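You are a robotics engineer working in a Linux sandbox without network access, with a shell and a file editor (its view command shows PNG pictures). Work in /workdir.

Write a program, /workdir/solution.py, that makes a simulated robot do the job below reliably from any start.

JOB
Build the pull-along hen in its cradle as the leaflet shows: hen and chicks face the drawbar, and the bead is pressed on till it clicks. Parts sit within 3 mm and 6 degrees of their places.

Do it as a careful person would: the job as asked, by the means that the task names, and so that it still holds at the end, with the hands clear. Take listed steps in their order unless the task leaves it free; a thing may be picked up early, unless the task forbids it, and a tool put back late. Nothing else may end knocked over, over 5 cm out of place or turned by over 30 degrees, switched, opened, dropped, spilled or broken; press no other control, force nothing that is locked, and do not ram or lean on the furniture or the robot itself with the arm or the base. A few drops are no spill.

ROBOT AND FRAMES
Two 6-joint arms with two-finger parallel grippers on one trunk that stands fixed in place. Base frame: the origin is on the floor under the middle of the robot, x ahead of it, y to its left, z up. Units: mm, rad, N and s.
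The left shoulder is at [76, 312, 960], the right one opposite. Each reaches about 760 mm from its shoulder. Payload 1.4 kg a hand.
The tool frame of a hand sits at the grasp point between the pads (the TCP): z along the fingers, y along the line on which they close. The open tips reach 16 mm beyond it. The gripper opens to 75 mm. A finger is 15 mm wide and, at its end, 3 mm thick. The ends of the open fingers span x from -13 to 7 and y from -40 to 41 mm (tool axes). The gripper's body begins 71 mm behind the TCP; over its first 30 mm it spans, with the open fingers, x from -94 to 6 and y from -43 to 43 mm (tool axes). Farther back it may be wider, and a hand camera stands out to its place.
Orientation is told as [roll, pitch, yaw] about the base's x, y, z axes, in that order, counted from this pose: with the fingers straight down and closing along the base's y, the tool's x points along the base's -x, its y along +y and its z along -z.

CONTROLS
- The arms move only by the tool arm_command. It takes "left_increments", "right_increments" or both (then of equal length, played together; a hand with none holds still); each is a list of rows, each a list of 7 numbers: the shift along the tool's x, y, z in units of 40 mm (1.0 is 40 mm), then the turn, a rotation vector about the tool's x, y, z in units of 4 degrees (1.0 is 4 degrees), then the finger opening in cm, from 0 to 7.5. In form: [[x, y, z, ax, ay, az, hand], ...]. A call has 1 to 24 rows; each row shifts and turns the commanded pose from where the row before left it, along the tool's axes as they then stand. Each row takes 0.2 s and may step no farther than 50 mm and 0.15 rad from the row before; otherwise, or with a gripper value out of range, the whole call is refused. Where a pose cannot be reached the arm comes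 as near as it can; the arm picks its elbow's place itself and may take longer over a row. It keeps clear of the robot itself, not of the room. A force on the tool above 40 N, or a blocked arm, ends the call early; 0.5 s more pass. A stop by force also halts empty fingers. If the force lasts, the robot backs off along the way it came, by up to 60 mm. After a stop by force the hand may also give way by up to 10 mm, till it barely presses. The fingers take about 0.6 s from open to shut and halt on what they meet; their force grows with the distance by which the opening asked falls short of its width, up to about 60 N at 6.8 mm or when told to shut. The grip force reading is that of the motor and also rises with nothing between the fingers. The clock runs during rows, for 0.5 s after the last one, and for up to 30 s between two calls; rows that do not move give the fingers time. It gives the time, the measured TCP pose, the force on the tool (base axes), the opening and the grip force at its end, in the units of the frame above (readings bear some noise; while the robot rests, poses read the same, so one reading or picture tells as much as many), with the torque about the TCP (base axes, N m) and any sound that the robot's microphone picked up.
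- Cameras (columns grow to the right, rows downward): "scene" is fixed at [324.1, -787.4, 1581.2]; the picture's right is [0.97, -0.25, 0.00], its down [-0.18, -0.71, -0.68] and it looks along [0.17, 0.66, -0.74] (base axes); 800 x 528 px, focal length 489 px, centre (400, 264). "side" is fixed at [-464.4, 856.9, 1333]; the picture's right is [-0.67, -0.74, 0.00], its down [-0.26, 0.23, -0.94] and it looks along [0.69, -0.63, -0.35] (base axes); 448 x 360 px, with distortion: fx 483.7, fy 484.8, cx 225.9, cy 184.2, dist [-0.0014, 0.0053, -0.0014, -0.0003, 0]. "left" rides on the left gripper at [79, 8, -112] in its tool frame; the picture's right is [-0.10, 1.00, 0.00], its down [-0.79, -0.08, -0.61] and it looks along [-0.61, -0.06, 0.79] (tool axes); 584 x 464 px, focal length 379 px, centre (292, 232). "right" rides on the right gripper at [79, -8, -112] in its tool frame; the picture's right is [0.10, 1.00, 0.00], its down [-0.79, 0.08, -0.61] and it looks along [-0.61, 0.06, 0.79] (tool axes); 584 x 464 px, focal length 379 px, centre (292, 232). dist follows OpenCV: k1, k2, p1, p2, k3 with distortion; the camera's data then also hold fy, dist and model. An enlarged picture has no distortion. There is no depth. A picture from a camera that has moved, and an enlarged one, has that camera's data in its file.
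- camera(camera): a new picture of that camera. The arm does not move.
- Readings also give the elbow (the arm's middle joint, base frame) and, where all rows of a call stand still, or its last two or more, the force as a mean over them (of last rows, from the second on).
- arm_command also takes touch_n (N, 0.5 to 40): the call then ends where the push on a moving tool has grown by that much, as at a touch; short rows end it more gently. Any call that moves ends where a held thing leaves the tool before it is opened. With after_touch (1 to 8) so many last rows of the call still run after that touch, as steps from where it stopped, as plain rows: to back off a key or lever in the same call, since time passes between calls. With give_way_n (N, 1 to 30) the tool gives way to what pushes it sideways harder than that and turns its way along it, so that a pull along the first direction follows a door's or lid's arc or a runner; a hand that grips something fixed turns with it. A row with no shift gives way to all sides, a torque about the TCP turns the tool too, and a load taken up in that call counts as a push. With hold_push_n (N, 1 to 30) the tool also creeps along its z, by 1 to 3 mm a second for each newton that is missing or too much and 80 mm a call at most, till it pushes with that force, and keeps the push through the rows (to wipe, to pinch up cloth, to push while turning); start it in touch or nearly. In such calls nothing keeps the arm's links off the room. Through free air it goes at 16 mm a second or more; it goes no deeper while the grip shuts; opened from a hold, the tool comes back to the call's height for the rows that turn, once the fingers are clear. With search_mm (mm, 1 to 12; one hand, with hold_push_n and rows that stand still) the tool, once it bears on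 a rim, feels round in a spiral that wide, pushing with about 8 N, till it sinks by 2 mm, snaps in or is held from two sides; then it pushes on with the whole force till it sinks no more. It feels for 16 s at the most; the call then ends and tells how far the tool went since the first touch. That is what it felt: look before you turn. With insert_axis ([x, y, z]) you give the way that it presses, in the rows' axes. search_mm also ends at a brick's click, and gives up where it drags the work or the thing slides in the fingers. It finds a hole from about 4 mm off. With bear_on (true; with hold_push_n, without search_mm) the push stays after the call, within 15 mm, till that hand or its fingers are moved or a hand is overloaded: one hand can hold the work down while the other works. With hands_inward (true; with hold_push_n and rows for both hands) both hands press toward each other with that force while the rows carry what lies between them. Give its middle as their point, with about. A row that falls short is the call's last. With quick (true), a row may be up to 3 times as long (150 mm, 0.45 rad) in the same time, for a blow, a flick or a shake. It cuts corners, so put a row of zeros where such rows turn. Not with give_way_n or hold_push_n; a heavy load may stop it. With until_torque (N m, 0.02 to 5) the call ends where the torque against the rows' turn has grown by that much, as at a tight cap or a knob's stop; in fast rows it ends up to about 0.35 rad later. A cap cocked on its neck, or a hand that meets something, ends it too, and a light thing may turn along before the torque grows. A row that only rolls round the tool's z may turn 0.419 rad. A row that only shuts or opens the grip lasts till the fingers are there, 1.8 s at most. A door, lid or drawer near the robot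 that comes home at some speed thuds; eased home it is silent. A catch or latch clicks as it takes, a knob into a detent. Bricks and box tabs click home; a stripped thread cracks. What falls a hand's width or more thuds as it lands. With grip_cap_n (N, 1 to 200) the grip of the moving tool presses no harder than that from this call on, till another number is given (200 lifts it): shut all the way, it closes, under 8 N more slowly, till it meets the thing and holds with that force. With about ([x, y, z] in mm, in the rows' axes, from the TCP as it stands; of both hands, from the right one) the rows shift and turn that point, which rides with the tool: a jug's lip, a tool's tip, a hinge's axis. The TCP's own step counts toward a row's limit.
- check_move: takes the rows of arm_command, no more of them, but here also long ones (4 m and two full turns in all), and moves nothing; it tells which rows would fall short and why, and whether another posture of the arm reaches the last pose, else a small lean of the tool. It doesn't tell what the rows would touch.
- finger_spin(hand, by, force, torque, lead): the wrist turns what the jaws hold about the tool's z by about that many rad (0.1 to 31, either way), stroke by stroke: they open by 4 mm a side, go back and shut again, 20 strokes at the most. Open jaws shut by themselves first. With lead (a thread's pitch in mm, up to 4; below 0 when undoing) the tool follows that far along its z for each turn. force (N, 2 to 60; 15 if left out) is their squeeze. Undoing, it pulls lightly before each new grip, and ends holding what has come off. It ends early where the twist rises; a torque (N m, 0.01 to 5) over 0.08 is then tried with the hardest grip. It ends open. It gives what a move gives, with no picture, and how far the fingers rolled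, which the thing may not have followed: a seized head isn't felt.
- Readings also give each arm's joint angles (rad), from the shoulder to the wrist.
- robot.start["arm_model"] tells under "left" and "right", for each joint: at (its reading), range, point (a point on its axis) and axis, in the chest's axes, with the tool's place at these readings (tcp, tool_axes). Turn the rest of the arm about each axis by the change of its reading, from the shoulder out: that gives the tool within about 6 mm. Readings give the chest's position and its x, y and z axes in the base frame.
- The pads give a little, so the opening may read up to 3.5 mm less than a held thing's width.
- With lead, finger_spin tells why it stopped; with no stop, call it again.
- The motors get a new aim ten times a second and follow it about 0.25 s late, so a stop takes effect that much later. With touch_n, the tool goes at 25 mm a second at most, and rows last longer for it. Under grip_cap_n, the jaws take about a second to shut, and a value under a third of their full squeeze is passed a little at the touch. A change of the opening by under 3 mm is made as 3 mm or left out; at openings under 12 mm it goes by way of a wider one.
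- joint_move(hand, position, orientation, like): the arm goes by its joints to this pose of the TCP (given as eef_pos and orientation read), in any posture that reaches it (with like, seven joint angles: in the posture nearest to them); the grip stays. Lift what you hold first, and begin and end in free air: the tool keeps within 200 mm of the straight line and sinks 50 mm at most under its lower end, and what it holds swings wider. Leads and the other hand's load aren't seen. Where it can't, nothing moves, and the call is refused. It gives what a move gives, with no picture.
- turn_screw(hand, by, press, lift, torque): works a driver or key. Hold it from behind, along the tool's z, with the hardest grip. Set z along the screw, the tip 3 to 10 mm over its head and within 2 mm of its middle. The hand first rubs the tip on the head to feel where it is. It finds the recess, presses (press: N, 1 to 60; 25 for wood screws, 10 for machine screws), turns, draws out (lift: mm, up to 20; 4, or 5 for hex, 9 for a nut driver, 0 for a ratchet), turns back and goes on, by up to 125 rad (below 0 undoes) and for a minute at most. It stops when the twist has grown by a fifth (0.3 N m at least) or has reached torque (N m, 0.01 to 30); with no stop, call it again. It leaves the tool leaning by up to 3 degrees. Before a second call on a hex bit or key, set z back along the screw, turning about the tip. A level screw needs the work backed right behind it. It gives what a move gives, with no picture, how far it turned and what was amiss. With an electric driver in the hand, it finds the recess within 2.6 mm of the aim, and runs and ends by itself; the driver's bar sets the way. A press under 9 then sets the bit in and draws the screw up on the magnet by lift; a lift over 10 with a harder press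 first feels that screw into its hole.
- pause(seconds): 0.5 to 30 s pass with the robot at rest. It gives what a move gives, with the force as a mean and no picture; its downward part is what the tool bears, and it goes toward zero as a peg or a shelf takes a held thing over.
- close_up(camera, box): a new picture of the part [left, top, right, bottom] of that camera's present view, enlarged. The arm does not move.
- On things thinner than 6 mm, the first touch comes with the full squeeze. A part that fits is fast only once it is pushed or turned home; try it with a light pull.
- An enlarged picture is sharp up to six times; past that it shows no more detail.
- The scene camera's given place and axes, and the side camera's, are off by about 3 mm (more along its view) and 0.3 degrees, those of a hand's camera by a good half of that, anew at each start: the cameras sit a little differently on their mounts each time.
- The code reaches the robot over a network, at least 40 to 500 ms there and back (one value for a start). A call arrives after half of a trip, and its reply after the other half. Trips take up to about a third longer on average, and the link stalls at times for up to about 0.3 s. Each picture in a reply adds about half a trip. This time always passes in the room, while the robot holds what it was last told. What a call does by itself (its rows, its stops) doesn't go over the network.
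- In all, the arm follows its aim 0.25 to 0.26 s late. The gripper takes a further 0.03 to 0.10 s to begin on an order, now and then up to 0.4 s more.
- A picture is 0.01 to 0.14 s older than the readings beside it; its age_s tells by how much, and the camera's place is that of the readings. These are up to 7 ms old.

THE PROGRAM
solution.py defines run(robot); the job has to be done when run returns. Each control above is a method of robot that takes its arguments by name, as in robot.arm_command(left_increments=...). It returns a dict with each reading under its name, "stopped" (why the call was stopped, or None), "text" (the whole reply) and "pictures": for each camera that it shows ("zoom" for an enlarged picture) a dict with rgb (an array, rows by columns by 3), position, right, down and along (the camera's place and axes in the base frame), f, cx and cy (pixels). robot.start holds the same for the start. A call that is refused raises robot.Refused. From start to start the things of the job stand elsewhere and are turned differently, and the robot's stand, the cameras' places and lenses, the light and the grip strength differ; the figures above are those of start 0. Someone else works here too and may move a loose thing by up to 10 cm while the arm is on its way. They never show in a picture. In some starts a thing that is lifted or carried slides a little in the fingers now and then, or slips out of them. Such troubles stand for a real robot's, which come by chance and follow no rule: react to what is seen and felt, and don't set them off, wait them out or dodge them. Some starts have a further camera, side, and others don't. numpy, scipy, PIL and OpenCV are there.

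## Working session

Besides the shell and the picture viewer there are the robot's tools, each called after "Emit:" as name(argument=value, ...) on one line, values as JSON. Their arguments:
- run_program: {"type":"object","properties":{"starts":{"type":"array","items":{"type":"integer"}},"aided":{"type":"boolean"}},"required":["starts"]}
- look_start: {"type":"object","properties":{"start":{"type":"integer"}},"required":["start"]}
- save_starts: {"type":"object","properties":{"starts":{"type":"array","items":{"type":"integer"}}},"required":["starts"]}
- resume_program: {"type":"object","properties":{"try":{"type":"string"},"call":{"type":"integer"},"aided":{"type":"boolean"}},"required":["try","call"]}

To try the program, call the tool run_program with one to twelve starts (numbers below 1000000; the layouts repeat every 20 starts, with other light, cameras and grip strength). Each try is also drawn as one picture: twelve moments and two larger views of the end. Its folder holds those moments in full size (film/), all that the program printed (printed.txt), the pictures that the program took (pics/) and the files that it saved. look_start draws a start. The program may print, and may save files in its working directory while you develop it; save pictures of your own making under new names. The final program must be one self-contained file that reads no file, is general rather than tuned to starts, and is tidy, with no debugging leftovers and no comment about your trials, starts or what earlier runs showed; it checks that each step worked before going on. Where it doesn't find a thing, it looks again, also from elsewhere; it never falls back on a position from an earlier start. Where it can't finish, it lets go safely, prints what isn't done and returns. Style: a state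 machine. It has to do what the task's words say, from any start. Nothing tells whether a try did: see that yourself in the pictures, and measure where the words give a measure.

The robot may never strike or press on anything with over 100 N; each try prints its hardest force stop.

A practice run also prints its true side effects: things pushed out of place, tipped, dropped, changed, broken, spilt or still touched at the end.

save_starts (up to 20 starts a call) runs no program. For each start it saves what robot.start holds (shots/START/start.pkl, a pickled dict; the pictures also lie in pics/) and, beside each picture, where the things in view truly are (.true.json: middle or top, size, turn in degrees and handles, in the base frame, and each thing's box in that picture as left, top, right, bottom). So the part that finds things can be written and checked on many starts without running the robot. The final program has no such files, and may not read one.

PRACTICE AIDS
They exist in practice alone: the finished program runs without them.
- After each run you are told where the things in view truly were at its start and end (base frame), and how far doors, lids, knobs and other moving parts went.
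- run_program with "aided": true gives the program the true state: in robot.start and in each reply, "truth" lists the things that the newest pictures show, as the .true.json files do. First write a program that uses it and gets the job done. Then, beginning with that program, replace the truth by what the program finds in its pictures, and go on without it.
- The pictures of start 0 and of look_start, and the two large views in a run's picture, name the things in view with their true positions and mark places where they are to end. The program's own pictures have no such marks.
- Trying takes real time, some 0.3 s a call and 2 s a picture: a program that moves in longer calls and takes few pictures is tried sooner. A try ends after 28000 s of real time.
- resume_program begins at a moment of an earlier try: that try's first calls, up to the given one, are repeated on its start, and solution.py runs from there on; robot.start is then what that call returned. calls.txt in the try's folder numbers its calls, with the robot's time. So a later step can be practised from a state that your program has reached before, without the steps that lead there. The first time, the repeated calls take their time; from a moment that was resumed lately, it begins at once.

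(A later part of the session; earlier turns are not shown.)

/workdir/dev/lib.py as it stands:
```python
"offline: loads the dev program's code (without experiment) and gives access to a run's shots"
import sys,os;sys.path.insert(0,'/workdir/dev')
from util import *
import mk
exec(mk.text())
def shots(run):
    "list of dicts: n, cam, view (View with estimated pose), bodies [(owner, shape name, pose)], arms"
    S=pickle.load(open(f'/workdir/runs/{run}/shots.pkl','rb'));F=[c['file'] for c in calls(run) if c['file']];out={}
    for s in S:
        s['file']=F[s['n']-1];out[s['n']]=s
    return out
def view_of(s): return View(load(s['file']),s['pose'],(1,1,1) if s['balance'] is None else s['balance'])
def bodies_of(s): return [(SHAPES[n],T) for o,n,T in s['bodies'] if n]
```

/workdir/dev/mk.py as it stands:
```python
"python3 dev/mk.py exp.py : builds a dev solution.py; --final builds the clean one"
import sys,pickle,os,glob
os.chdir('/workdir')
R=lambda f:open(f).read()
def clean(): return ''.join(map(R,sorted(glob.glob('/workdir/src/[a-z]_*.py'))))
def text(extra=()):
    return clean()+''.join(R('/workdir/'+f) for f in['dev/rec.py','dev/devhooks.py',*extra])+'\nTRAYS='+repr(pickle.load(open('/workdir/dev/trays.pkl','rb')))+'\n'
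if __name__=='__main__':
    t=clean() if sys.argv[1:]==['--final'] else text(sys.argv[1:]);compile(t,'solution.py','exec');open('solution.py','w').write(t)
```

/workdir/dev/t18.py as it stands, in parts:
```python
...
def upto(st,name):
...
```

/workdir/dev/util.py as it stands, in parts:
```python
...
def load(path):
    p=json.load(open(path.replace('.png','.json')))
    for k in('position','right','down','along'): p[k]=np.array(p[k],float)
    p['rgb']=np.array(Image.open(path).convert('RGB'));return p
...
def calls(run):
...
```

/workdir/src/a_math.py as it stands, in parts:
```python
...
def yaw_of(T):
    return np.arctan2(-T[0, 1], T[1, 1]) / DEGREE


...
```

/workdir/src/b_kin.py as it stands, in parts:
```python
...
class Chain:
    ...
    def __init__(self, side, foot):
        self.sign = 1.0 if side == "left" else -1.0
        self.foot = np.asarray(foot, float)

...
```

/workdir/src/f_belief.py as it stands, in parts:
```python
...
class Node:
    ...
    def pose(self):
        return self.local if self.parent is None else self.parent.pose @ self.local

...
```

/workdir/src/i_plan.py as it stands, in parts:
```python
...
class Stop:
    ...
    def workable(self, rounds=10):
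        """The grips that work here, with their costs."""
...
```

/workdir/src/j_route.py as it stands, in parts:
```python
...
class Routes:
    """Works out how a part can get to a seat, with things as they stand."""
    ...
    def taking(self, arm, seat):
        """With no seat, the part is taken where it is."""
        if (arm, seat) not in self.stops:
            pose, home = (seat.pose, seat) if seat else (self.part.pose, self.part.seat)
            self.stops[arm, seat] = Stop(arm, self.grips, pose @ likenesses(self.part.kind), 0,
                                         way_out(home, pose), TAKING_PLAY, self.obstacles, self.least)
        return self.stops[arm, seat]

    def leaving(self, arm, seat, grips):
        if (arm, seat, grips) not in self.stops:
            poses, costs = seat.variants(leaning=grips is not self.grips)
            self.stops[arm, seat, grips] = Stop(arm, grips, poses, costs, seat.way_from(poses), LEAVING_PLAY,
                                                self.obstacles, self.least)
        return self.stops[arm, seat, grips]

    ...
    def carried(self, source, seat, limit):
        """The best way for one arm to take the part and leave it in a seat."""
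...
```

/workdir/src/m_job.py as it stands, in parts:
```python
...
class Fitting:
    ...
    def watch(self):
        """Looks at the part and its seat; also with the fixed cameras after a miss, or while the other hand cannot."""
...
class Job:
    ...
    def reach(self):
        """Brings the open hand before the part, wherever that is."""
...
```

View /tmp/a.png

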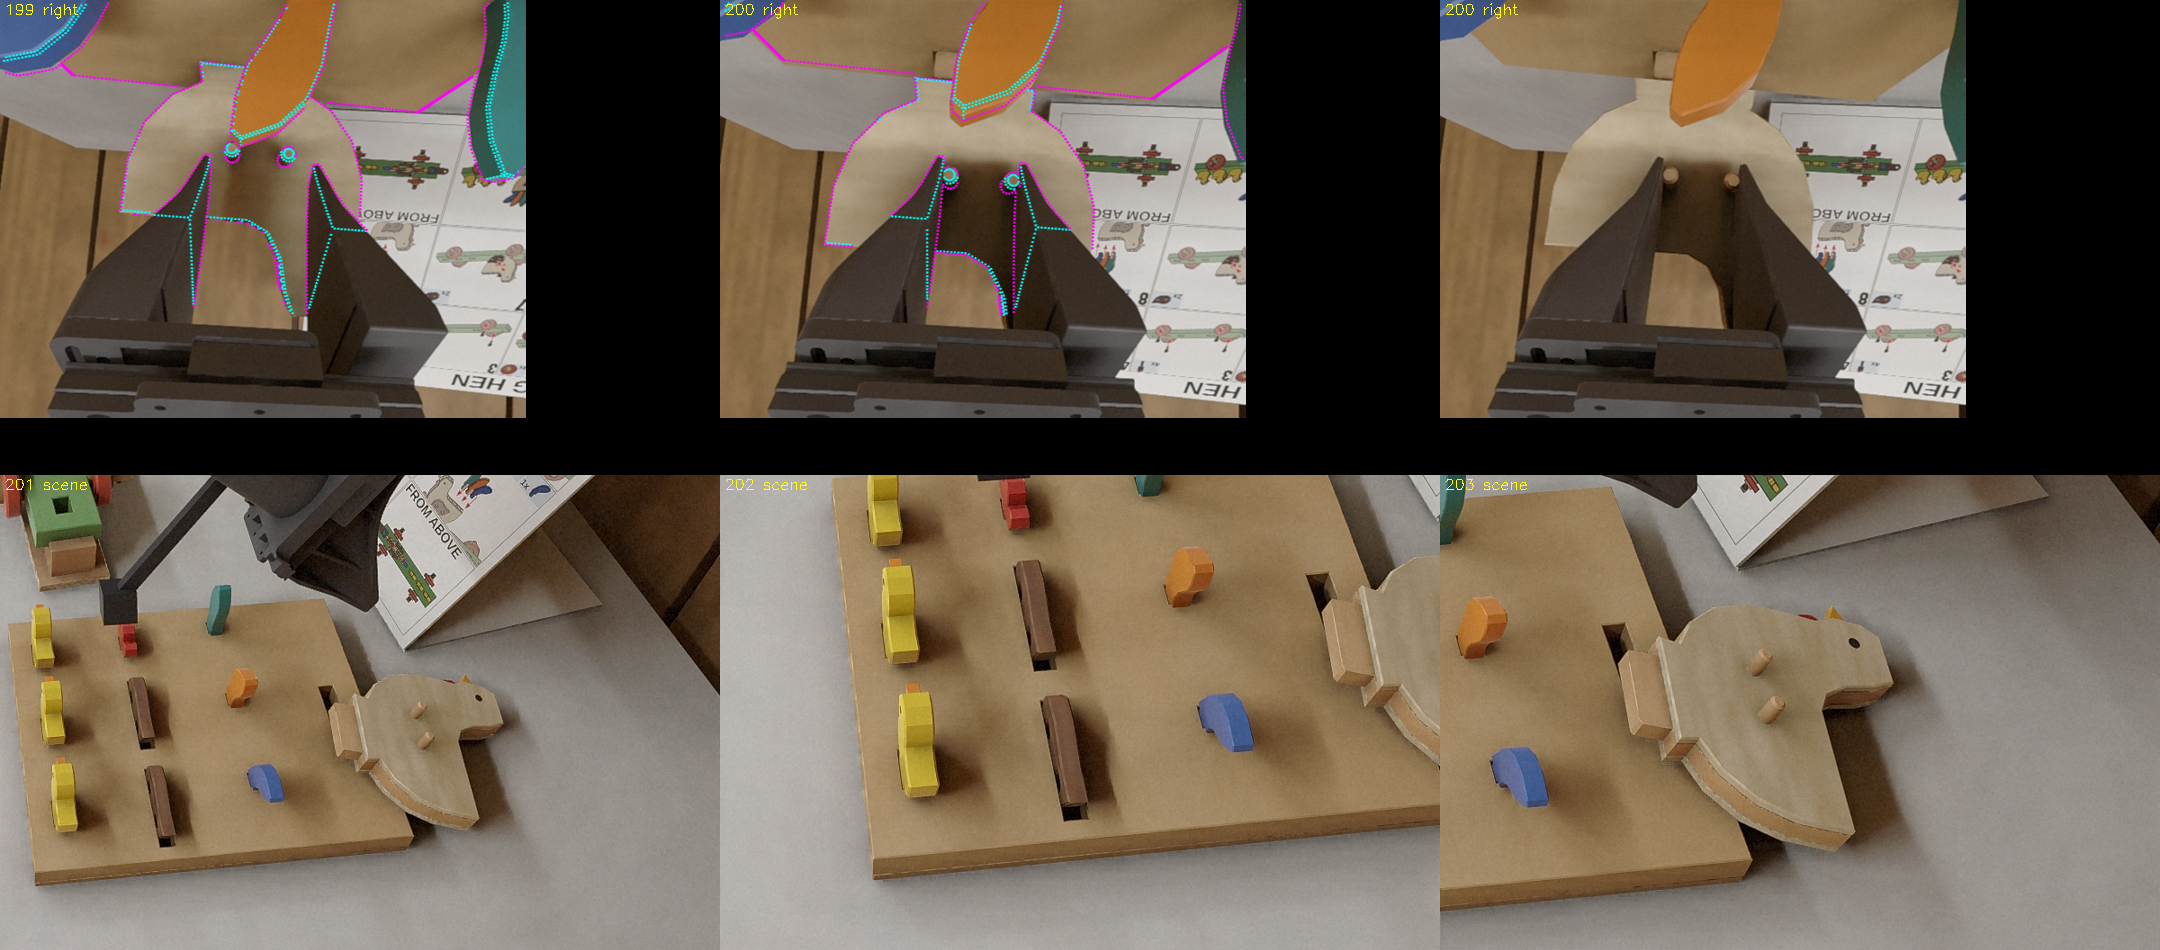

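```bash
cd /workdir && sed -n '/^PINCH/,$p' src/i_plan.py | head -190; grep -n '"hen"' -A12 src/d_parts.py | head -60
```

```text
PINCHES = {
    "wheel": [((0, 0, 0), Y, 0), ((3, 0, 2), Y, 0.5), ((3, 0, 6), Y, 1.2), ((0, 0, 21), X, 1.5)],
    "pin": [((0, 0, 27.7), Y, 0), ((0, 0, 30.7), Y, 0.5)],
    "bar": [((0, y, z), X, 0.02 * abs(y - 19) + 0.4 * (z - 6)) for y in (6, 19, 32) for z in (6, 7.5, 9)],
    "bead": [((0, 0, 10.5), Y, 0)],
    "hen": [((0, y, z), X, 0) for y, z in ((40, 106), (-20, 66), (18, 72), (44, 60), (-46, 62))]
           + [((x, 5, 46.5), Y, 2) for x in (-19, 19)] + [((0, 45, 105.3), Y, 5)],
    "wing": [((0, y, z), X, 0) for y, z in ((4, 10), (17, 9), (-18, 7), (2, -11), (20, -5), (-14, -5))]
            + [((x, -0.6, 8), slanted(-9), 1.5 + 0.2 * abs(x)) for x in (-2.5, 0, 2.5)]
            + [((x, 6, 1), slanted(105), 1 + 0.2 * abs(x)) for x in (-5.5, -4, -2.5, 0, 2.5, 4, 5.5)]
            + [((x, 7.5, -1), slanted(79.5), 14) for x in (-2.5, 2.5)],
    "teal": [((0, -2, 44), X, 0), ((0, -1, 26), X, 0.3), ((0, -1, 10), X, 0.5), ((0, -2, 39.4), Y, 1),
             ((0, -2, 45), Y, 1.2), ((0, -0.3, 10), Y, 1), ((0, -0.6, 16), Y, 1)],
    "orange": [((0, -12, 44), X, 0), ((0, -4, 26), X, 0.3), ((0, -1, 10), X, 0.5),
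               ((0, -9.5, 37.4), slanted(21), 1), ((0, -11, 43), slanted(10), 1.2), ((0, -12, 45), slanted(21), 1.2),
               ((0, -1.5, 10), slanted(10), 1), ((0, -2.5, 16), slanted(12), 1)],
    "blue": [((0, -19, 32), X, 0), ((0, -7, 19), X, 0.3), ((0, -2, 6), X, 0.5), ((0, -12, 26), slanted(45), 1),
             ((0, -17, 30), slanted(41), 1), ((0, -2.5, 10), slanted(18), 1)],
    "comb": [((0, 0.4, 13), X, 0), ((0, 0.4, 9.5), Y, 1.5)],
    "chick": [((0, 7.5, 36), X, 0), ((0, 0, 15), X, 0), ((0, 0, 15.5), Y, 2), ((0, 1, 30), slanted(10), 3)],
}
ROUND = ("wheel", "pin", "bead")
GRIP_DEPTHS = ((5.0, 0.6), (10.0, 0.0))


class Grips:
    """Some ways to hold a part: tool frames in its own frame, their widths and their costs."""

    def __init__(self, frames, widths, costs, origins=None):
        self.frames, self.widths, self.costs = np.array(frames), np.array(widths), np.array(costs)
        self.origins = origins


def pad_contacts(points):
    """Where closing fingers meet points given in the tool's axes, and how far from opposite.

    None where a finger would only catch them with its edge or its root.
    """
    x, y, z = points[points[:, 2] < TIP + 0.7].T
    back, front, inner, _ = finger_at(z)
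    within = np.minimum(TIP - z, np.minimum(x - back, front - x))
    faces, patches = [], []
    for side in (1, -1):
        height = np.where(within > -0.7, side * y - inner, -np.inf)
        faces.append(side * height.max())
        patches.append(np.c_[x, z][(height > height.max() - 0.6) & (within > 1.5) & (z > TIP - 32)])
    if len(patches[0]) and len(patches[1]):
        return faces, np.arctan2(cKDTree(patches[0]).query(patches[1])[0].min(), faces[0] - faces[1]) / DEGREE
    return None


@lru_cache(None)
def grips_for(kind):
    """Every approach to every pinch with which the pads get a fair hold."""
    shape, found = SHAPES[kind], []
    for point, closing, cost in PINCHES[kind]:
        start = unit(np.cross(closing, Y if abs(closing[0]) > 0.5 else X))
        for angle, side, (depth, extra) in itertools.product(range(0, 360, 3), (1, -1), GRIP_DEPTHS):
            axes = tool_axes(turn(closing, angle) @ start, side * closing)
            tool = frame(point, axes) @ frame([-0.7 * np.mean(finger_at(TIP - depth)[:2]), 0, depth - TIP])
            x, _, z = place(inv(tool), shape.sparse).T
            if np.any((z < -60) & (x > -100) & ((x < 12) | (z < -90))):
                continue
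            contacts = pad_contacts(place(inv(tool), shape.cloud))
            if contacts and contacts[1] < 10.5:
                (high, low), skew = contacts
                found.append((tool @ frame([0, (high + low) / 2, 0]), high - low,
                              cost + extra + max(skew - 5, 0) / 3))
    return Grips(*zip(*found))


@lru_cache(None)
def likenesses(kind):
    """The turns that leave a part looking the same."""
    if kind == "wheel":
        return np.array([frame(R=turn(X, a) @ turn(Z, b)) for a in range(0, 360, 12) for b in (0, 180)])
    if kind in ROUND:
        return np.array([frame(R=turn(Z, a)) for a in range(0, 360, 12)])
    if kind == "bar":
        return np.array([frame(), frame(BAR_THICKNESS * Z, turn(Y, 180))])
    return np.eye(4)[None]


def nearest_likeness(kind, pose):
    turns = likenesses(kind)
    return turns[(turns[:, :3, :3] * pose[:3, :3]).sum((1, 2)).argmax()]


BACK_OFF, HOVER = 30.0, 5.0
TAKING_PLAY, LEAVING_PLAY = 10.0, 7.0
LEAST_ROOM = 4.0


def strain(arm, tools, ways=(0, 0, 0)):
    """What it costs an arm to work at some tool poses: more near its mishaps, endless where it cannot."""
    q, room = arm.reach(tools)
    room = np.min([room, arm.reach(tools @ frame(-BACK_OFF * Z))[1] + 3, arm.reach(shifted(tools, ways))[1]], 0)
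    cost = 0.35 * (q[:, 4] - np.pi / 2) ** 2 + 0.1 * q[:, 5] ** 2 + 0.8 * (1 + tools[:, 2, 2])
    cost += sum(2.5 * np.exp(-(strides(tools, mishap) / 40) ** 2) for mishap in arm.mishaps)
    return np.where(room > LEAST_ROOM, cost + 10 * np.exp((LEAST_ROOM - np.maximum(room, 0)) / 5.5), np.inf)


def least_room(checks, least):
    """The least clearance over some checks, each (obstacles, tool poses, openings)."""
    room = np.full(len(checks[0][1]), 6.0)
    for obstacles, tools, gaps in checks:
        left = room > least
        if left.any():
            room[left] = np.minimum(room[left], obstacles.clearance(hand_balls(tools[left], gaps[left])))
    return room


class Stop:
    """What it costs one arm to take or leave a part somewhere, by grip and by the part's pose.

    ways are the shifts that free the part from those poses.
    Clearance is only worked out when asked for.
    """

    def __init__(self, arm, grips, poses, costs, ways, play, obstacles, least):
        self.grips, self.poses, self.play = grips, poses, play
        self.ways = np.broadcast_to(ways, (len(poses), 3))
        self.obstacles, self.least = obstacles, least
        self.cost = np.full((len(grips.frames), len(poses)), np.inf)
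        self.checked = np.zeros(self.cost.shape, bool)
        for k, pose in enumerate(poses):
            tools = pose @ grips.frames
            sane = (tools[:, 2, 2] < 0.25) & (tools[:, 2] @ [*CAMERA_AT, 1] > TABLE + 18)
            sane[sane] = arm.reach(tools[sane])[1] > LEAST_ROOM
            if sane.any():
                self.cost[sane, k] = strain(arm, tools[sane], self.ways[k])
        self.cost += costs

    def check(self, grips, poses):
        fresh = ~self.checked[grips, poses] & np.isfinite(self.cost[grips, poses])
        grips, poses = grips[fresh], poses[fresh]
        self.checked[grips, poses] = True
        tools, shut = self.poses[poses] @ self.grips.frames[grips], self.grips.widths[grips] - 1.5
        wide = shut + 1.5 + self.play
        room = least_room([(self.obstacles, at, gaps) for at, gaps in (
            (tools, wide), (tools, shut), (tools @ frame(-0.4 * BACK_OFF * Z), wide),
            (tools @ frame(-BACK_OFF * Z), wide), (shifted(tools, self.ways[poses] / 2), shut),
            (shifted(tools, self.ways[poses]), shut))], self.least)
        self.cost[grips, poses] += np.where(room > self.least, 6 * np.exp(-room / 1.6), np.inf)

    def workable(self, rounds=10):
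        """The grips that work here, with their costs."""
        every = np.arange(len(self.cost))
        for _ in range(rounds):
            self.check(every, (self.cost + ~self.checked * 0.5).argmin(1))
        cost = np.where(self.checked, self.cost, np.inf)
        good = np.isfinite(cost.min(1))
        return Grips(self.grips.frames[good], self.grips.widths[good], (self.grips.costs + cost.min(1))[good],
                     cost.argmin(1)[good])


def best_grip(grips, stops, limit=np.inf):
    """The cheapest grip for some stops: its cost, its number, and the pose chosen at each stop."""
    for effort in itertools.count():
        hoped = [stop.cost + ~stop.checked * 0.02 * effort for stop in stops]
        total = grips.costs + sum(cost.min(1) for cost in hoped)
        order = np.argsort(total)[:60]
        order = order[total[order] < limit]
        if not len(order):
            return np.inf, None, None
        chosen = np.array([cost[order].argmin(1) for cost in hoped])
        if all(stop.checked[order[0], pose] for stop, pose in zip(stops, chosen[:, 0])):
            return total[order[0]], order[0], chosen[:, 0]
        left = np.ones(len(order), bool)
        for stop, poses in zip(stops[::-1], chosen[::-1]):
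            stop.check(order[left], poses[left])
            left &= np.isfinite(stop.cost[order, poses])
124:    "chassis": chassis_shape(), "cradle": cradle_shape(), "hen": hen_shape(), "chick": chick_shape(),
125-    "wheel": wheel_shape(), "bar": bar_shape(),
126-    "tray1": Shape().slab("board", oblong(-5.3, -47, 200, 190), 0, 16.8),
127-    "tray2": Shape().slab("board", oblong(-109.2, -6.5, 270.4, 210), 0, 21.9),
128-    "pin": Shape().turned("walnut", [(2.2, 0), (2.95, 0.8), (2.95, 21), (6.5, 21), (6.5, 33), (4.5, PIN_LENGTH)]),
129-    "bead": Shape().turned(["dark"] + ["bead"] * 6, [(4, 10), (4, 0), (8, 0), (10.2, 4), (11.2, 9.6), (10.7, 15.7),
130-                                                     (7, 20.9)], 24),
131-    "wing": upright("walnut", WING, 4.9, 1, holes=[(circle(y, 0, 4.2, 16), 1) for y in (12.9, -12.9)]),
132-    "comb": upright("red", COMB + tenon(11.9, 11.1), 4.9, 0.6),
133-    **{name: upright(name, outline + tenon(9.8, 14.3), 4.9, 0.6) for name, outline in FEATHERS.items()},
134-    "one finger": finger_shape(1), "other finger": finger_shape(-1),
135-    "palm": Shape().slab("dark", oblong(-44, 0, 100, 100), -101, -59, plain=True),
136-    "motor": Shape().turned("dark", [(38, -205), (38, -100)], 8, at=frame([-44, 0, 0]), plain=True),
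```

```bash
cd /workdir && cat dev/t18.py | head -30; cat dev/plantest.py; sed -n '/^class Routes/,/^def laying_pose/p' src/j_route.py; sed -n '/^def hen_shape/,/^def /p' src/d_parts.py; grep -n -A4 '^HEN' src/d_parts.py
```

```text
from lib import *
np.set_printoptions(precision=2,suppress=True,linewidth=200)
src=open('/workdir/dev/why.py').read();exec(src[src.index('def why'):src.index("if __name__")])
class Fake:
    def __init__(s,st): s.start=pickle.load(open(f'/workdir/shots/{st}/start.pkl','rb'))
def upto(st,name):
    job=Job(Fake(st));cell=job.cell;G=TRAYS[tuple(truth(st)['walnut drawbar'][0]['centre'][:2])]
    T=dict(cradle=frame([550.2,-100.1,796.7]),tray1=np.array(G[0]),tray2=np.array(G[1]),bar=np.array(G[2]),bead=frame([*G[3],740]))
    for t in cell.things:
        if t.parent is None: t.put(None,T[t.kind],STILL);t.found=True
    for seat in job.seats:
        job.seat=seat;p=next(p for p in cell.things if p.kind==seat.kind and p.seat not in job.seats)
        if seat.name==name: return job,seat,p
        p.unseat();seat.receive(p,STILL)
if __name__=='__main__':
  for st in sys.argv[2:]:
    job,seat,p=upto(int(st),sys.argv[1]);cell=job.cell;R=Routes(cell,p,.4);L,Rr=cell.arms['left'],cell.arms['right']
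    print(st,p.pose[:3,3],'yaw',yaw_of(p.pose))
    h=R.taking(Rr,None).workable();pad=(h.frames@[0,0,8,1])[:,:3]
    for key in sorted({(round(w),round(z/8)*8) for w,z in zip(h.widths,pad[:,2])}):
        m=np.array([(round(w),round(z/8)*8)==key for w,z in zip(h.widths,pad[:,2])]);k=np.argmin(h.costs+99*~m);print('  take',key,m.sum(),h.costs[k].round(1),'dir',h.frames[k,:3,2],'x',h.frames[k,:3,0])
    w=R.leaving(L,seat,R.grips).workable();print('  leave left',len(w.costs),np.sort(w.costs)[:4])
    if len(w.costs):
        hold,g,wd,c=grip_pairs(h,w,p.kind);print('  pairs',len(c),np.sort(c)[:4])
    for n in(1,2,3): print('  passed',n,R.passed(Rr,seat,n).cost)
"python3 plantest.py FIRST_SEAT LAST_SEAT starts... : routes only; starts>=20 get arm errors"
from lib import *
class Fake:
    def __init__(s,st): s.start=pickle.load(open(f'/workdir/shots/{st}/start.pkl','rb'))
V='-v' in sys.argv
for st in [int(a) for a in sys.argv[3:] if a[0]!='-']:
    job=Job(Fake(st));cell=job.cell;G=TRAYS[tuple(truth(st)['walnut drawbar'][0]['centre'][:2])];T0=time.time();line=[];rng=np.random.default_rng(st)
    T=dict(cradle=frame([550.2,-100.1,796.7]),tray1=np.array(G[0]),tray2=np.array(G[1]),bar=np.array(G[2]),bead=frame([*G[3],740]))
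    for t in cell.things:
        if t.parent is None: t.put(None,T[t.kind],STILL);t.found=True
    if st>=20:
        for a in cell.arms.values(): cell.belief.x[a.index]=rng.normal(0,.8,len(a.index))*np.sqrt(np.diag(cell.belief.P)[a.index])
    on=False
    for seat in job.seats:
        on|=seat.name==sys.argv[1];job.seat=seat;parts=[p for p in cell.things if p.kind==seat.kind and p.seat not in job.seats];word='';c0=None;part=parts[0]
        for step in range(8*on):
            t=time.time();p,m=job.best_move(parts);
            if p is None: word+='!!';break
            c0=c0 or m.cost;part=p;parts=[p];a=m.arm
            if m.grip is not None:
                Tt=p.pose@m.grip if m.meeting is None else m.meeting@p.local@m.grip;what='take' if m.meeting is None else 'pass'
                word+=a.side[0].upper();sk=pad_contacts(place(inv(m.grip),p.shape.cloud));sk=sk[1] if sk else -1;word+=f'~{sk:.0f}~'*int(sk>7);a.gap=m.width-1.5;p.unseat();p.put(a,inv(m.grip),STILL)
            else:
                Tt=m.seat.pose@m.pose@inv(p.local);sh=np.linalg.norm(m.pose[:3,3]);what=f'put short {sh:.0f} room {a.reach(Tt)[1]:.0f} {a.reach(shifted(Tt,m.seat.way_from(m.seat.pose@m.pose)))[1]:.0f}'
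                word+='p' if m.seat is not seat else '.' if sh<2 else f'({sh:.0f})';m.seat.receive(p,STILL)
            if V: print(f'{seat.name:16s} {a.side:5s} {what} cost {m.cost:4.1f} w {a.gap+1.5:4.1f} at',Tt[:3,3].round(),'dir',Tt[:3,2].round(2),f'{time.time()-t:.1f}s')
            if seat.part: break
        if not seat.part: part.unseat();seat.receive(part,STILL)
        if on: line.append(f'{word}{c0 or 0:.0f}')
        if seat.name==sys.argv[2]: break
    print(st,' '.join(line),f'{time.time()-T0:.0f}s',flush=True)
class Routes:
    """Works out how a part can get to a seat, with things as they stand."""

    def __init__(self, cell, part, least):
        self.cell, self.part, self.least = cell, part, least
        self.grips = grips_for(part.kind)
        self.obstacles, self.holder, self.stops = cell.obstacles(cell.riding_on(part)), part.holder, {}
        if self.holder:
            self.hold = Grips([inv(part.local)], [self.holder.gap + 1.5], [0.0])

    def taking(self, arm, seat):
        """With no seat, the part is taken where it is."""
        if (arm, seat) not in self.stops:
            pose, home = (seat.pose, seat) if seat else (self.part.pose, self.part.seat)
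            self.stops[arm, seat] = Stop(arm, self.grips, pose @ likenesses(self.part.kind), 0,
                                         way_out(home, pose), TAKING_PLAY, self.obstacles, self.least)
        return self.stops[arm, seat]

    def leaving(self, arm, seat, grips):
        if (arm, seat, grips) not in self.stops:
            poses, costs = seat.variants(leaning=grips is not self.grips)
            self.stops[arm, seat, grips] = Stop(arm, grips, poses, costs, seat.way_from(poses), LEAVING_PLAY,
                                                self.obstacles, self.least)
        return self.stops[arm, seat, grips]

    def unheld(self, arm, seat, side, tool):
        """Whether work at a seat leaves the other hand no room to hold the chassis down, where it should."""
        return bool(seat and seat.hold) and holding_pose(self.cell, arm.other, side * seat.hold, [tool]) is None

    def carried(self, source, seat, limit):
        """The best way for one arm to take the part and leave it in a seat."""
        best = Move(limit)
        for arm in self.cell.arms.values():
            if self.holder is arm and source is None:
                grips, stops = self.hold, [self.leaving(arm, seat, self.hold)]
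            elif (source or not self.holder) and np.isfinite(self.taking(arm, source).cost).any():
                grips, stops = self.grips, [self.taking(arm, source), self.leaving(arm, seat, self.grips)]
            else:
                continue
            cost, grip, chosen = best_grip(grips, stops, best.cost)
            if np.isinf(cost):
                continue
            poses, tool = [stop.poses[k] for stop, k in zip(stops, chosen)], grips.frames[grip]
            cost += UNHELD_COST * self.unheld(arm, seat, 1, poses[-1] @ tool)
            if cost < best.cost and len(stops) == 1:
                best = Move(cost, arm, seat=seat, pose=inv(seat.pose) @ poses[0])
            elif cost < best.cost and not self.unheld(arm, source or self.part.seat, -1, poses[0] @ tool):
                best = Move(cost, arm, likenesses(self.part.kind)[chosen[0]] @ tool, grips.widths[grip])
        return best if best.arm else Move()

    def relayed(self, relay, seat, limit):
        """The same by way of another seat."""
        onward = self.carried(relay, seat, limit - RELAY_COST)
        if not onward.arm:
            return Move()
        move = self.carried(None, relay, limit - RELAY_COST - onward.cost)
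        move.cost += onward.cost + RELAY_COST
        return move

    def passed(self, giver, seat, count):
        """The same from hand to hand, so many times."""
        kind = self.part.kind
        holds = self.hold if self.holder else self.taking(giver, None).workable()
        if not len(holds.costs):
            return Move()
        taker = giver.other if count % 2 else giver
        wanted = self.leaving(taker, seat, self.grips).workable()
        for _ in range(count - 1):
            taker = taker.other
            back = handovers(taker, self.grips, wanted, kind, self.obstacles, 120)
            wanted = Grips(self.grips.frames[[*back]], self.grips.widths[[*back]], [*map(cost_of, back.values())])
        for hold, move in handovers(giver, holds, wanted, kind, self.obstacles, 1).items():
            if self.holder:
                return move
            return Move(move.cost, giver, likenesses(kind)[holds.origins[hold]] @ holds.frames[hold], holds.widths[hold])
        return Move()

    def first_move(self, seat, relays, limit=np.inf):
        """Longer routes are only looked into while no short one comes at a fair cost."""
        givers = [self.holder] if self.holder else self.cell.arms.values()
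        best = self.carried(None, seat, limit)
        for relay in relays:
            if best.cost > FAIR_COST:
                best = min(best, self.relayed(relay, seat, min(best.cost, limit)), key=cost_of)
        for count in (1, 2, 3):
            if min(best.cost, limit) > FAIR_COST + count * HANDOVER_COST:
                best = min([best] + [self.passed(giver, seat, count) for giver in givers], key=cost_of)
        return best


def cost_of(move):
    return move.cost


def flank(hen, wings, side):
    """How far one side of the hen stands out with its wing home, and how far it does now."""
    for seat in wings:
        if seat.hold == side:
            home = abs(seat.local[0, 3]) + seat.part.shape.points[:, 0].max()
            return home, home + seat.misfit(seat.part.pose)[0]
    return HEN_FLANK, HEN_FLANK


def squeezing_grips(middle, width):
    """Grips across the hen, in its frame, that bear on the wings and pass clear of the pegs and the head."""
    pegs = np.array([(0, y, PEG_HEIGHT) for y in PEGS])
    tools = np.array([frame(pegs.mean(0) + (middle, y, z), tool_axes(slanted(angle), side * X)) @ frame([0, 0, 6 - TIP])
                      for y in range(-20, 21, 4) for z in range(0, 13, 3) for angle in range(180, 361, 6)
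                      for side in (1, -1)])
    x, _, z = np.moveaxis([place(inv(tool), pegs) for tool in tools], -1, 0)
    back, front, _, _ = finger_at(z)
    room = np.max([z - TIP, x - front, 0.74 * (back - x)], 0).min(1)
    pads = (tools @ [0, 0, TIP - 6, 1])[:, 1:3] - pegs.mean(0)[1:]
    cost = np.linalg.norm(pads, axis=1) / 5 + 8 * np.exp(-(room - 3.5) / 1.5)
    palms = hand_balls(tools, np.zeros(len(tools)))[:, PALM]
    good = (room > 5.5) & (Obstacles([(SHAPES["hen"], np.eye(4))], in_cell=False).clearance(palms, 12) > 9)
    return Grips(tools[good], np.full(good.sum(), width), cost[good])


def laying_pose(cell, part):
def hen_shape():
    shape, outline = Shape(), HEN_BREAST + HEN_NECK + HEN_RUMP
    for low, high in ((5.3, HEN_FLANK), (-HEN_FLANK, -5.3)):
        shape.slab("birch", outline, low, high, 0.8, at=UPRIGHT)
    sockets = [point for at in FEATHER_SOCKETS.values() for point in socket(*at, 10.7)]
    upright("beech", HEN_BREAST + socket(*COMB_SOCKET, 12.7) + HEN_NECK + sockets + HEN_RUMP, 5.3, shape=shape)
    upright("beech", tenon(41.5, 16), 6.2, shape=shape, plain=True)
    for y in PEGS:
        add_studs(shape, y, PEG_HEIGHT, 3.5, HEN_FLANK, 25, 1.2, 16)
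    upright("dark", circle(45.2, 104.9, 2.9, 12), HEN_FLANK + 0.1, shape=shape)
    upright("yellow", [(59, 112.5), (72.7, 105.3), (59.8, 99.7)], 4, shape=shape)
    return upright("red", [(59.6, 98.7), (63.3, 97.5), (66.5, 89.6), (61.9, 84.4), (56.2, 88.1)], 3, shape=shape)


def chick_shape():
12:HEN_BREAST = [(27.3, 0), (26.2, 10.3), (40.1, 18.5), (51.9, 33.4), (57.8, 52.5), (57.8, 71.7), (55.8, 88.5),
13-              (59.8, 98.9), (58.9, 113.3), (52.9, 122)]
14:HEN_NECK = [(26.8, 122), (21.9, 110.2), (18.8, 95.2), (11.8, 83.2), (1.7, 78.1)]
15:HEN_RUMP = [(-59.1, 78.1), (-58.3, 52.8), (-52.3, 33.3), (-40.3, 18.1), (-26.3, 10.3), (-28.2, 0)]
16-WING = [(25.9, -9.1), (27, 4.6), (20.5, 15.5), (6.5, 18.9), (-12.7, 13.3), (-30.4, 13.2), (-21.9, -8.9),
17-        (-9.9, -17.9), (15.9, -18)]
18-CHICK = [(9.7, 0), (17.2, 6.2), (18.5, 16.3), (15.7, 24.2), (18, 33.8), (18.6, 37.7), (14.4, 44.4), (6.7, 46.5),
19-         (-0.3, 43), (-3.3, 35.6), (-2.3, 26.7), (-11.3, 23.8), (-21.3, 27), (-19.2, 16.5), (-17.5, 8.5), (-12.2, 0)]
```

```bash
cd /workdir && dev/b full && cd dev && cat > t40.py <<'E'
from t18 import *
import lib
g=Routes.__init__.__globals__
P=list(g['PINCHES']['hen'])
for st in (15,11,6,2,13):
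  job,seat,p=upto(st,'hen');print(st,p.pose[:3,3],round(yaw_of(p.pose)))
  for pin in P:
    g['PINCHES']['hen']=[pin];g['grips_for'].cache_clear()
    try: G=g['grips_for']('hen')
    except TypeError: print('  ',pin,'no grips');continue
    R=Routes(job.cell,p,.4);a=job.cell.arms['right']
    t=R.taking(a,None).workable();l=R.leaving(a,seat,G).workable();m=R.carried(None,seat,np.inf)
    print('  ',pin[0],pin[1],len(G.costs),'take',len(t.costs),t.costs.min(initial=99).round(1),'leave',len(l.costs),l.costs.min(initial=99).round(1),'both',round(m.cost,1),(p.pose@m.grip)[:3,2] if m.arm else '',(p.pose@m.grip)[:3,0] if m.arm else '', a.reach(p.pose@m.grip)[1].round(1) if m.arm else '',a.reach(seat.pose@m.grip)[1].round(1) if m.arm else '')
E
python3 t40.py; sed -n 1,76p ../src/b_kin.py
```

```text
15 [ 717.04 -465.26  761.9 ] -5
   (0, 40, 106) [1. 0. 0.] 289 take 0 99.0 leave 39 1.0 both inf    
   (0, -20, 66) [1. 0. 0.] 231 take 0 99.0 leave 63 0.9 both inf    
   (0, 18, 72) [1. 0. 0.] 279 take 0 99.0 leave 47 0.9 both inf    
   (0, 44, 60) [1. 0. 0.] 297 take 0 99.0 leave 14 0.9 both inf    
   (0, -46, 62) [1. 0. 0.] 259 take 0 99.0 leave 65 0.8 both inf    
   (-19, 5, 46.5) [0. 1. 0.] 137 take 6 3.1 leave 16 3.1 both 3.6 [ 0.77 -0.07 -0.63] [-0.63  0.06 -0.78] 42.6 98.8
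   (19, 5, 46.5) [0. 1. 0.] 140 take 0 99.0 leave 7 3.0 both inf    
   (0, 45, 105.3) [0. 1. 0.] 134 take 13 6.6 leave 23 6.5 both 7.2 [ 0.81 -0.07 -0.59] [-0.59  0.05 -0.81] 33.1 83.4
11 [ 611.66 -494.68  761.9 ] -10
   (0, 40, 106) [1. 0. 0.] 289 take 0 99.0 leave 39 1.0 both inf    
   (0, -20, 66) [1. 0. 0.] 231 take 0 99.0 leave 63 0.9 both inf    
   (0, 18, 72) [1. 0. 0.] 279 take 0 99.0 leave 47 0.9 both inf    
   (0, 44, 60) [1. 0. 0.] 297 take 0 99.0 leave 14 0.9 both inf    
   (0, -46, 62) [1. 0. 0.] 259 take 0 99.0 leave 65 0.8 both inf    
   (-19, 5, 46.5) [0. 1. 0.] 137 take 6 3.0 leave 16 3.1 both 3.4 [ 0.7  -0.13 -0.71] [-0.7   0.13 -0.71] 112.0 105.4
   (19, 5, 46.5) [0. 1. 0.] 140 take 0 99.0 leave 7 3.0 both inf    
   (0, 45, 105.3) [0. 1. 0.] 134 take 16 6.3 leave 23 6.5 both 6.9 [ 0.66 -0.12 -0.74] [-0.73  0.13 -0.67] 74.8 40.2
6 [ 713.21 -480.46  761.9 ] 1
   (0, 40, 106) [1. 0. 0.] 289 take 0 99.0 leave 39 1.0 both inf    
   (0, -20, 66) [1. 0. 0.] 231 take 0 99.0 leave 63 0.9 both inf    
   (0, 18, 72) [1. 0. 0.] 279 take 0 99.0 leave 47 0.9 both inf    
   (0, 44, 60) [1. 0. 0.] 297 take 0 99.0 leave 14 0.9 both inf    
   (0, -46, 62) [1. 0. 0.] 259 take 0 99.0 leave 65 0.8 both inf    
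   (-19, 5, 46.5) [0. 1. 0.] 137 take 6 3.1 leave 16 3.1 both 3.6 [ 0.78  0.02 -0.63] [-0.63 -0.01 -0.78] 37.2 98.8
   (19, 5, 46.5) [0. 1. 0.] 140 take 0 99.0 leave 7 3.0 both inf    
   (0, 45, 105.3) [0. 1. 0.] 134 take 13 6.6 leave 23 6.5 both 7.2 [ 0.81  0.02 -0.59] [-0.59 -0.01 -0.81] 35.1 83.4
2 [ 633.12 -477.38  761.9 ] -4
   (0, 40, 106) [1. 0. 0.] 289 take 0 99.0 leave 39 1.0 both inf    
   (0, -20, 66) [1. 0. 0.] 231 take 0 99.0 leave 63 0.9 both inf    
   (0, 18, 72) [1. 0. 0.] 279 take 0 99.0 leave 47 0.9 both inf    
   (0, 44, 60) [1. 0. 0.] 297 take 0 99.0 leave 14 0.9 both inf    
   (0, -46, 62) [1. 0. 0.] 259 take 0 99.0 leave 65 0.8 both inf    
   (-19, 5, 46.5) [0. 1. 0.] 137 take 6 3.0 leave 16 3.1 both 3.4 [ 0.71 -0.05 -0.71] [-0.71  0.05 -0.71] 94.9 105.4
   (19, 5, 46.5) [0. 1. 0.] 140 take 0 99.0 leave 7 3.0 both inf    
   (0, 45, 105.3) [0. 1. 0.] 134 take 16 6.4 leave 23 6.5 both 6.9 [ 0.67 -0.04 -0.74] [-0.74  0.05 -0.67] 62.5 40.2
13 [ 637.35 -431.8   761.9 ] 12
   (0, 40, 106) [1. 0. 0.] 289 take 12 6.2 leave 39 1.0 both inf    
   (0, -20, 66) [1. 0. 0.] 231 take 0 99.0 leave 63 0.9 both inf    
   (0, 18, 72) [1. 0. 0.] 279 take 19 3.4 leave 47 0.9 both inf    
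   (0, 44, 60) [1. 0. 0.] 297 take 3 10.1 leave 14 0.9 both inf    
   (0, -46, 62) [1. 0. 0.] 259 take 0 99.0 leave 65 0.8 both inf    
   (-19, 5, 46.5) [0. 1. 0.] 137 take 6 3.0 leave 16 3.1 both 3.5 [ 0.69  0.15 -0.71] [-0.69 -0.15 -0.71] 91.1 105.4
   (19, 5, 46.5) [0. 1. 0.] 140 take 0 99.0 leave 7 3.0 both inf    
   (0, 45, 105.3) [0. 1. 0.] 134 take 16 6.4 leave 23 6.5 both 6.9 [ 0.65  0.14 -0.74] [-0.73 -0.16 -0.67] 70.8 40.2


# ---------------------------------------------------------------- kinematics

HAND_DOWN = np.diag([-1.0, 1.0, -1.0])
UPPER_ARM, FOREARM, WRIST_LINK = 264.0, 252.24, 74.0
SHOULDER_OUT, ELBOW_STEP, ELBOW_ZERO, LEAST_BEND = 20.0, 60.0, 0.2402, 0.2
TCP_FROM_WRIST = np.array([44.0, 0.0, 166.3])
JOINT_RANGE = np.array([[-2.583, 3.019], [-1.535, 2.059], [0.035, 3.054],
                        [-1.535, 1.535], [0.2, 2.94], [-2.059, 2.059]])


def tool_axes(direction, closing):
    """Tool axes with the fingers along a direction, closing as near as may be along another."""
    z = unit(direction)
    y = unit(closing - z * (np.asarray(closing) @ z))
    return np.column_stack([np.cross(y, z), y, z])


class Chain:
    """The links of one arm: joint angles to tool pose and back."""

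    def __init__(self, side, foot):
        self.sign = 1.0 if side == "left" else -1.0
        self.foot = np.asarray(foot, float)

    def joints(self, q):
        """A point on each joint's axis, the axes, and the tool's frame."""
        c, s = np.cos(q[0]), -self.sign * np.sin(q[0])
        out, across = np.array([c, s, 0.0]), np.array([-s, c, 0.0])
        pitch = q[1] + q[2] + q[3]
        upper, fore, link, fifth = (out * np.sin(a) + Z * np.cos(a) for a in
                                    (q[1], q[1] + q[2] - ELBOW_ZERO, pitch, pitch + np.pi / 2))
        shoulder = self.foot + SHOULDER_OUT * out
        elbow = shoulder + UPPER_ARM * upper
        bend = elbow + FOREARM * fore
        wrist = bend + WRIST_LINK * link
        z = link * np.sin(q[4]) - self.sign * across * np.cos(q[4])
        y = link * np.cos(q[4]) * self.sign + across * np.sin(q[4])
        c, s = np.cos(q[5]), -self.sign * np.sin(q[5])
        R = np.column_stack([fifth * c + y * s, y * c - fifth * s, z])
        return (np.array([self.foot, shoulder, elbow, bend, wrist, wrist]),
                np.array([-self.sign * Z, across, across, across, -self.sign * fifth, -self.sign * z]),
                frame(wrist + R @ TCP_FROM_WRIST, R))

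    def limbs(self, q):
        """The ends of the upper arm, the elbow's step, the forearm, the wrist and the wrist's motor."""
        (_, shoulder, elbow, bend, wrist, _), axes, _ = self.joints(q)
        step = elbow + ELBOW_STEP * rot(axes[1] * (ELBOW_ZERO - np.pi / 2)) @ unit(bend - elbow)
        return [(shoulder, elbow), (elbow, step), (step, bend), (bend, wrist), (wrist, wrist + 48 * self.sign * axes[4])]

    def tool(self, q):
        return self.joints(q)[2]

    def solve(self, T, zeros=0.0):
        """Joint angles for tool poses, and the room (mm) left to the nearest limit."""
        x, y, z = T[..., :3, 0], T[..., :3, 1], T[..., :3, 2]
        wrist = T[..., :3, 3] - T[..., :3, :3] @ TCP_FROM_WRIST - self.foot
        heading = np.arctan2(wrist[..., 1], wrist[..., 0])
        c, s = np.cos(heading), np.sin(heading)
        x_out, y_out, z_out, reach = (v[..., 0] * c + v[..., 1] * s for v in (x, y, z, wrist))
        pitch = np.arctan2(z_out, z[..., 2]) % (2 * np.pi)
        r = reach - SHOULDER_OUT - WRIST_LINK * np.sin(pitch)
        h = wrist[..., 2] - WRIST_LINK * np.cos(pitch)
        span = np.hypot(r, h)
        elbow = np.arccos(np.clip((span ** 2 - UPPER_ARM ** 2 - FOREARM ** 2)
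                                  / (2 * UPPER_ARM * FOREARM), -1, np.cos(LEAST_BEND)))
        upper = np.arctan2(r, h) - np.arctan2(FOREARM * np.sin(elbow),
                                              UPPER_ARM + FOREARM * np.cos(elbow))
        roll = np.arctan2(y[..., 2] * np.sin(pitch) - y_out * np.cos(pitch),
                          x_out * np.cos(pitch) - x[..., 2] * np.sin(pitch))
        lean = np.arccos(np.clip(self.sign * (z[..., 0] * s - z[..., 1] * c), -1, 1))
        q = np.stack([-self.sign * heading, upper, elbow + ELBOW_ZERO,
                      pitch - upper - elbow - ELBOW_ZERO, lean, -self.sign * roll], -1) - zeros
        slack = np.minimum(q - JOINT_RANGE[:, 0], JOINT_RANGE[:, 1] - q)
        return q, np.minimum(UPPER_ARM + FOREARM - span, 110 * slack.min(-1))
```

```bash
cd /workdir && cat > dev/t41.py <<'E'
import pickle,glob,re,numpy as np
for r in sorted(glob.glob('runs/03[4-6]_*')+glob.glob('runs/04[23]_*')):
    L=open(r+'/log.txt').read()
    try: C=pickle.load(open(r+'/calls.pkl','rb'))
    except Exception as e: continue
    out=[]
    for i,c in enumerate(C):
        tag=c[3] if len(c)>3 else ''
        R=c[2]
        if ' hen' in str(tag) and 'right_grip_force' in R and R['right_grip_force']>1 and c[0]=='arm_command': out.append(f"{R['right_finger_gap']:.1f}/{R['right_grip_force']:.0f}")
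    if out: print(r[5:],' '.join(out[:12]))
    m=re.findall(r'== grasp \[hen\].*?(in hand[^\n]*)',L,re.S)
    w=re.findall(r'== approach \[hen\].*?watch[^\n]*(hold [^\n]*) ch',L,re.S)
    if m: print('     ',m[0][:50],w[:1])
E
python3 -c "
import pickle;C=pickle.load(open('/workdir/runs/043_start15/calls.pkl','rb'));print(len(C[620]),C[620][0],[type(x) for x in C[620]],C[620][3:] ,list(C[620][2]))"; python3 dev/t41.py
```

```text
5 arm_command [<class 'str'>, <class 'dict'>, <class 'dict'>, <class 'str'>, <class 'int'>] ('approach hen', 200) ['stopped', 'text', 't', 'left_eef_pos', 'left_orientation', 'left_ft_force', 'left_moment', 'left_finger_gap', 'left_grip_force', 'left_joint angles', 'left_elbow', 'right_eef_pos', 'right_orientation', 'right_ft_force', 'right_moment', 'right_finger_gap', 'right_grip_force', 'right_joint angles', 'right_elbow', "left joints allow a turn about the tool's z of", 'chest position', 'chest axes', 'truth', 'wall', 'clock', 'pictures']
034_start1 32.2/41 32.2/41 32.2/41 32.2/41 32.2/41 32.2/41 32.2/41 32.2/41 32.2/42 32.2/41 32.2/41 32.2/41
      in hand [ 1.56 -0.02  0.08  0.16  0.57  0.11] gap  ['hold [-0.31  0.07  0.01  0.08  0.41  0.05]']
034_start2 31.9/50 31.9/50 31.9/50 31.9/50 31.9/50 31.9/50 31.9/50 31.9/50 31.9/50 31.9/50 31.9/49 31.9/50
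      in hand [ 2.32 -0.02  0.43 -0.32  0.57 -0.12] gap  ['hold [-0.58  0.09  0.13  0.07  0.33  0.05]']
034_start8 32.1/42 32.1/42 32.1/42 32.1/42 32.1/42 32.1/42 32.1/41 32.1/42 32.1/42 32.1/42 32.1/42 32.1/42
      in hand [ 0.18 -0.   -0.12  0.03 -0.67 -0.57] gap  ['hold [-0.31 -0.02 -0.1  -0.09  0.32 -0.01]']
035_start6 31.9/44 31.9/43 31.9/44 31.9/44 31.9/44 31.9/44 31.9/44 31.9/44 31.9/44 31.9/44 31.9/44 31.9/44
      in hand [-0.21  0.05  0.12  0.01  0.86  0.14] gap  ['hold [-0.29 -0.13  0.01 -0.09  0.22 -0.01]']
035_start7 32.2/44 32.2/43 32.2/44 32.2/44 31.8/44 31.8/44 31.8/43 31.8/44 31.8/44 31.8/44 31.8/44 31.8/44
      in hand [ 0.91  0.01  0.68  0.24 -0.93  0.19] gap  ['hold [-0.15  0.26 -0.07  0.28  0.32  0.06]']
036_start11 32.0/42 32.0/41 0.0/41 0.0/41 32.0/42 32.0/42 0.0/27 0.0/27 52.6/41 52.6/41 50.8/41 50.8/41
      in hand [-3.33  1.96 -1.92  4.34  3.28 -4.06] gap  ['hold [ 1.19  0.42  0.09  0.23 -0.72 -0.06]']
036_start24 31.9/45 31.9/46 31.9/45 31.9/46 31.9/45 31.9/45 31.9/46 31.9/45 31.9/46 31.9/46 31.9/45 31.9/45
      in hand [ 0.31  0.06  0.29 -0.04  0.35  0.07] gap  ['hold [-0.22  0.05  0.06  0.04  0.12 -0.04]']
036_start26 31.9/43 31.9/44 31.9/44 31.9/43 31.9/44 31.9/44 31.9/44 31.9/44 31.9/44 31.9/44 31.9/45 31.9/44
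      in hand [ 0.42  0.01  0.04 -0.03 -0.31  0.34] gap  ['hold [-0.07 -0.04 -0.   -0.04  0.12 -0.07]']
036_start9 32.2/42 32.2/41 32.2/41 32.2/41 32.2/42 32.2/41 32.2/41 32.2/41 32.2/41 32.2/41 32.2/41 32.2/41
      in hand [-0.37 -0.05 -0.07  0.03  0.28 -0.01] gap  ['hold [ 0.09  0.02  0.01  0.01  0.05 -0.05]']
042_start10 32.1/43 32.1/43 32.1/43 32.1/43 32.1/43 32.1/44 32.1/43 32.1/43 32.1/44 32.1/43 32.1/43 32.1/43
      in hand [ 0.23 -0.    0.38  0.11 -0.15  0.19] gap  ['hold [-0.22 -0.03  0.05  0.04  0.2  -0.07]']
042_start12 32.2/40 32.2/41 32.2/41 32.2/41 32.2/41 32.2/40 32.2/41 32.2/41 32.2/40 32.2/41 32.2/40 32.2/40
      in hand [-0.26 -0.1   0.13 -0.75 -0.77  1.14] gap  ['hold [-0.06  0.1   0.14 -0.02  0.04 -0.08]']
042_start24 31.9/45 31.9/46 31.9/46 31.9/46 31.9/45 31.9/46 31.9/46 31.9/45 31.9/46 31.9/45 31.9/46 31.9/45
      in hand [ 0.64 -0.01  0.5   0.12  0.31  0.13] gap  ['hold [-0.18  0.    0.    0.    0.03  0.04]']
042_start26 32.2/44 32.2/44 32.2/44 32.2/44 32.2/44 32.2/43 32.2/44 32.2/44 32.2/44 32.2/44 32.2/44 32.2/44
      in hand [ 1.61 -0.    0.75 -0.32  0.93  0.16] gap  ['hold [-0.43 -0.06  0.09 -0.03  0.26 -0.07]']
042_start29 32.1/42 32.1/42 32.1/42 32.1/41 32.1/41 32.1/41 32.1/41 32.1/41 32.1/42 32.1/42 32.1/41 32.1/42
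      in hand [ 1.09 -0.14  0.02 -0.39  0.17 -0.08] gap  ['hold [-0.13  0.08  0.21  0.08  0.    0.07]']
042_start39 32.4/41 32.4/41 32.4/41 32.4/41 32.4/41 32.4/41 32.4/41 32.4/41 32.4/41 32.4/40 32.4/41 32.4/41
      in hand [ 3.55 -0.17  0.56 -0.64  0.54 -0.15] gap  ['hold [ 0.18  0.24 -0.03  0.1   0.08  0.3 ]']
043_start13 32.2/42 32.2/42 32.2/42 32.2/41 32.2/41 32.2/41 32.2/42 32.2/41 32.2/41 32.2/41 32.2/42 32.2/41
      in hand [ 1.7  -0.09  1.68 -0.47  0.38 -0.1 ] gap  ['hold [-0.38  0.11  0.12  0.09  0.13  0.09]']
043_start14 31.8/50 31.8/50 31.8/50 31.8/50 31.8/50 31.8/50 31.8/50 31.8/50 31.8/49 31.8/50 31.8/50 31.8/50
      in hand [ 0.1   0.09 -0.29  0.25  0.08  0.13] gap  ['hold [-0.09  0.07 -0.02  0.05  0.1   0.06]']
043_start15 32.0/44 32.0/43 32.0/44 32.0/43 0.0/42
      in hand [-0.37  0.08  0.21  0.15  1.46 -0.21] gap  []
043_start17 32.1/42 32.1/42 32.1/42 32.1/42 32.1/42 32.1/42 32.1/42 32.1/43 32.1/42 32.1/42 32.1/42 32.1/42
      in hand [0.18 0.   0.06 0.15 0.02 0.03] gap 32.1 w ['hold [-0.32  0.16  0.15  0.13 -0.12  0.29]']
043_start18 32.0/40 32.0/40 32.0/41 32.0/41 32.0/40 32.0/40 32.0/40 32.0/40 32.0/40 32.0/41 32.0/40 32.0/40
      in hand [-0.27  0.16 -0.25  0.26  0.05  0.33] gap  ['hold [-0.22  0.07  0.12  0.07  0.03  0.1 ]']
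```

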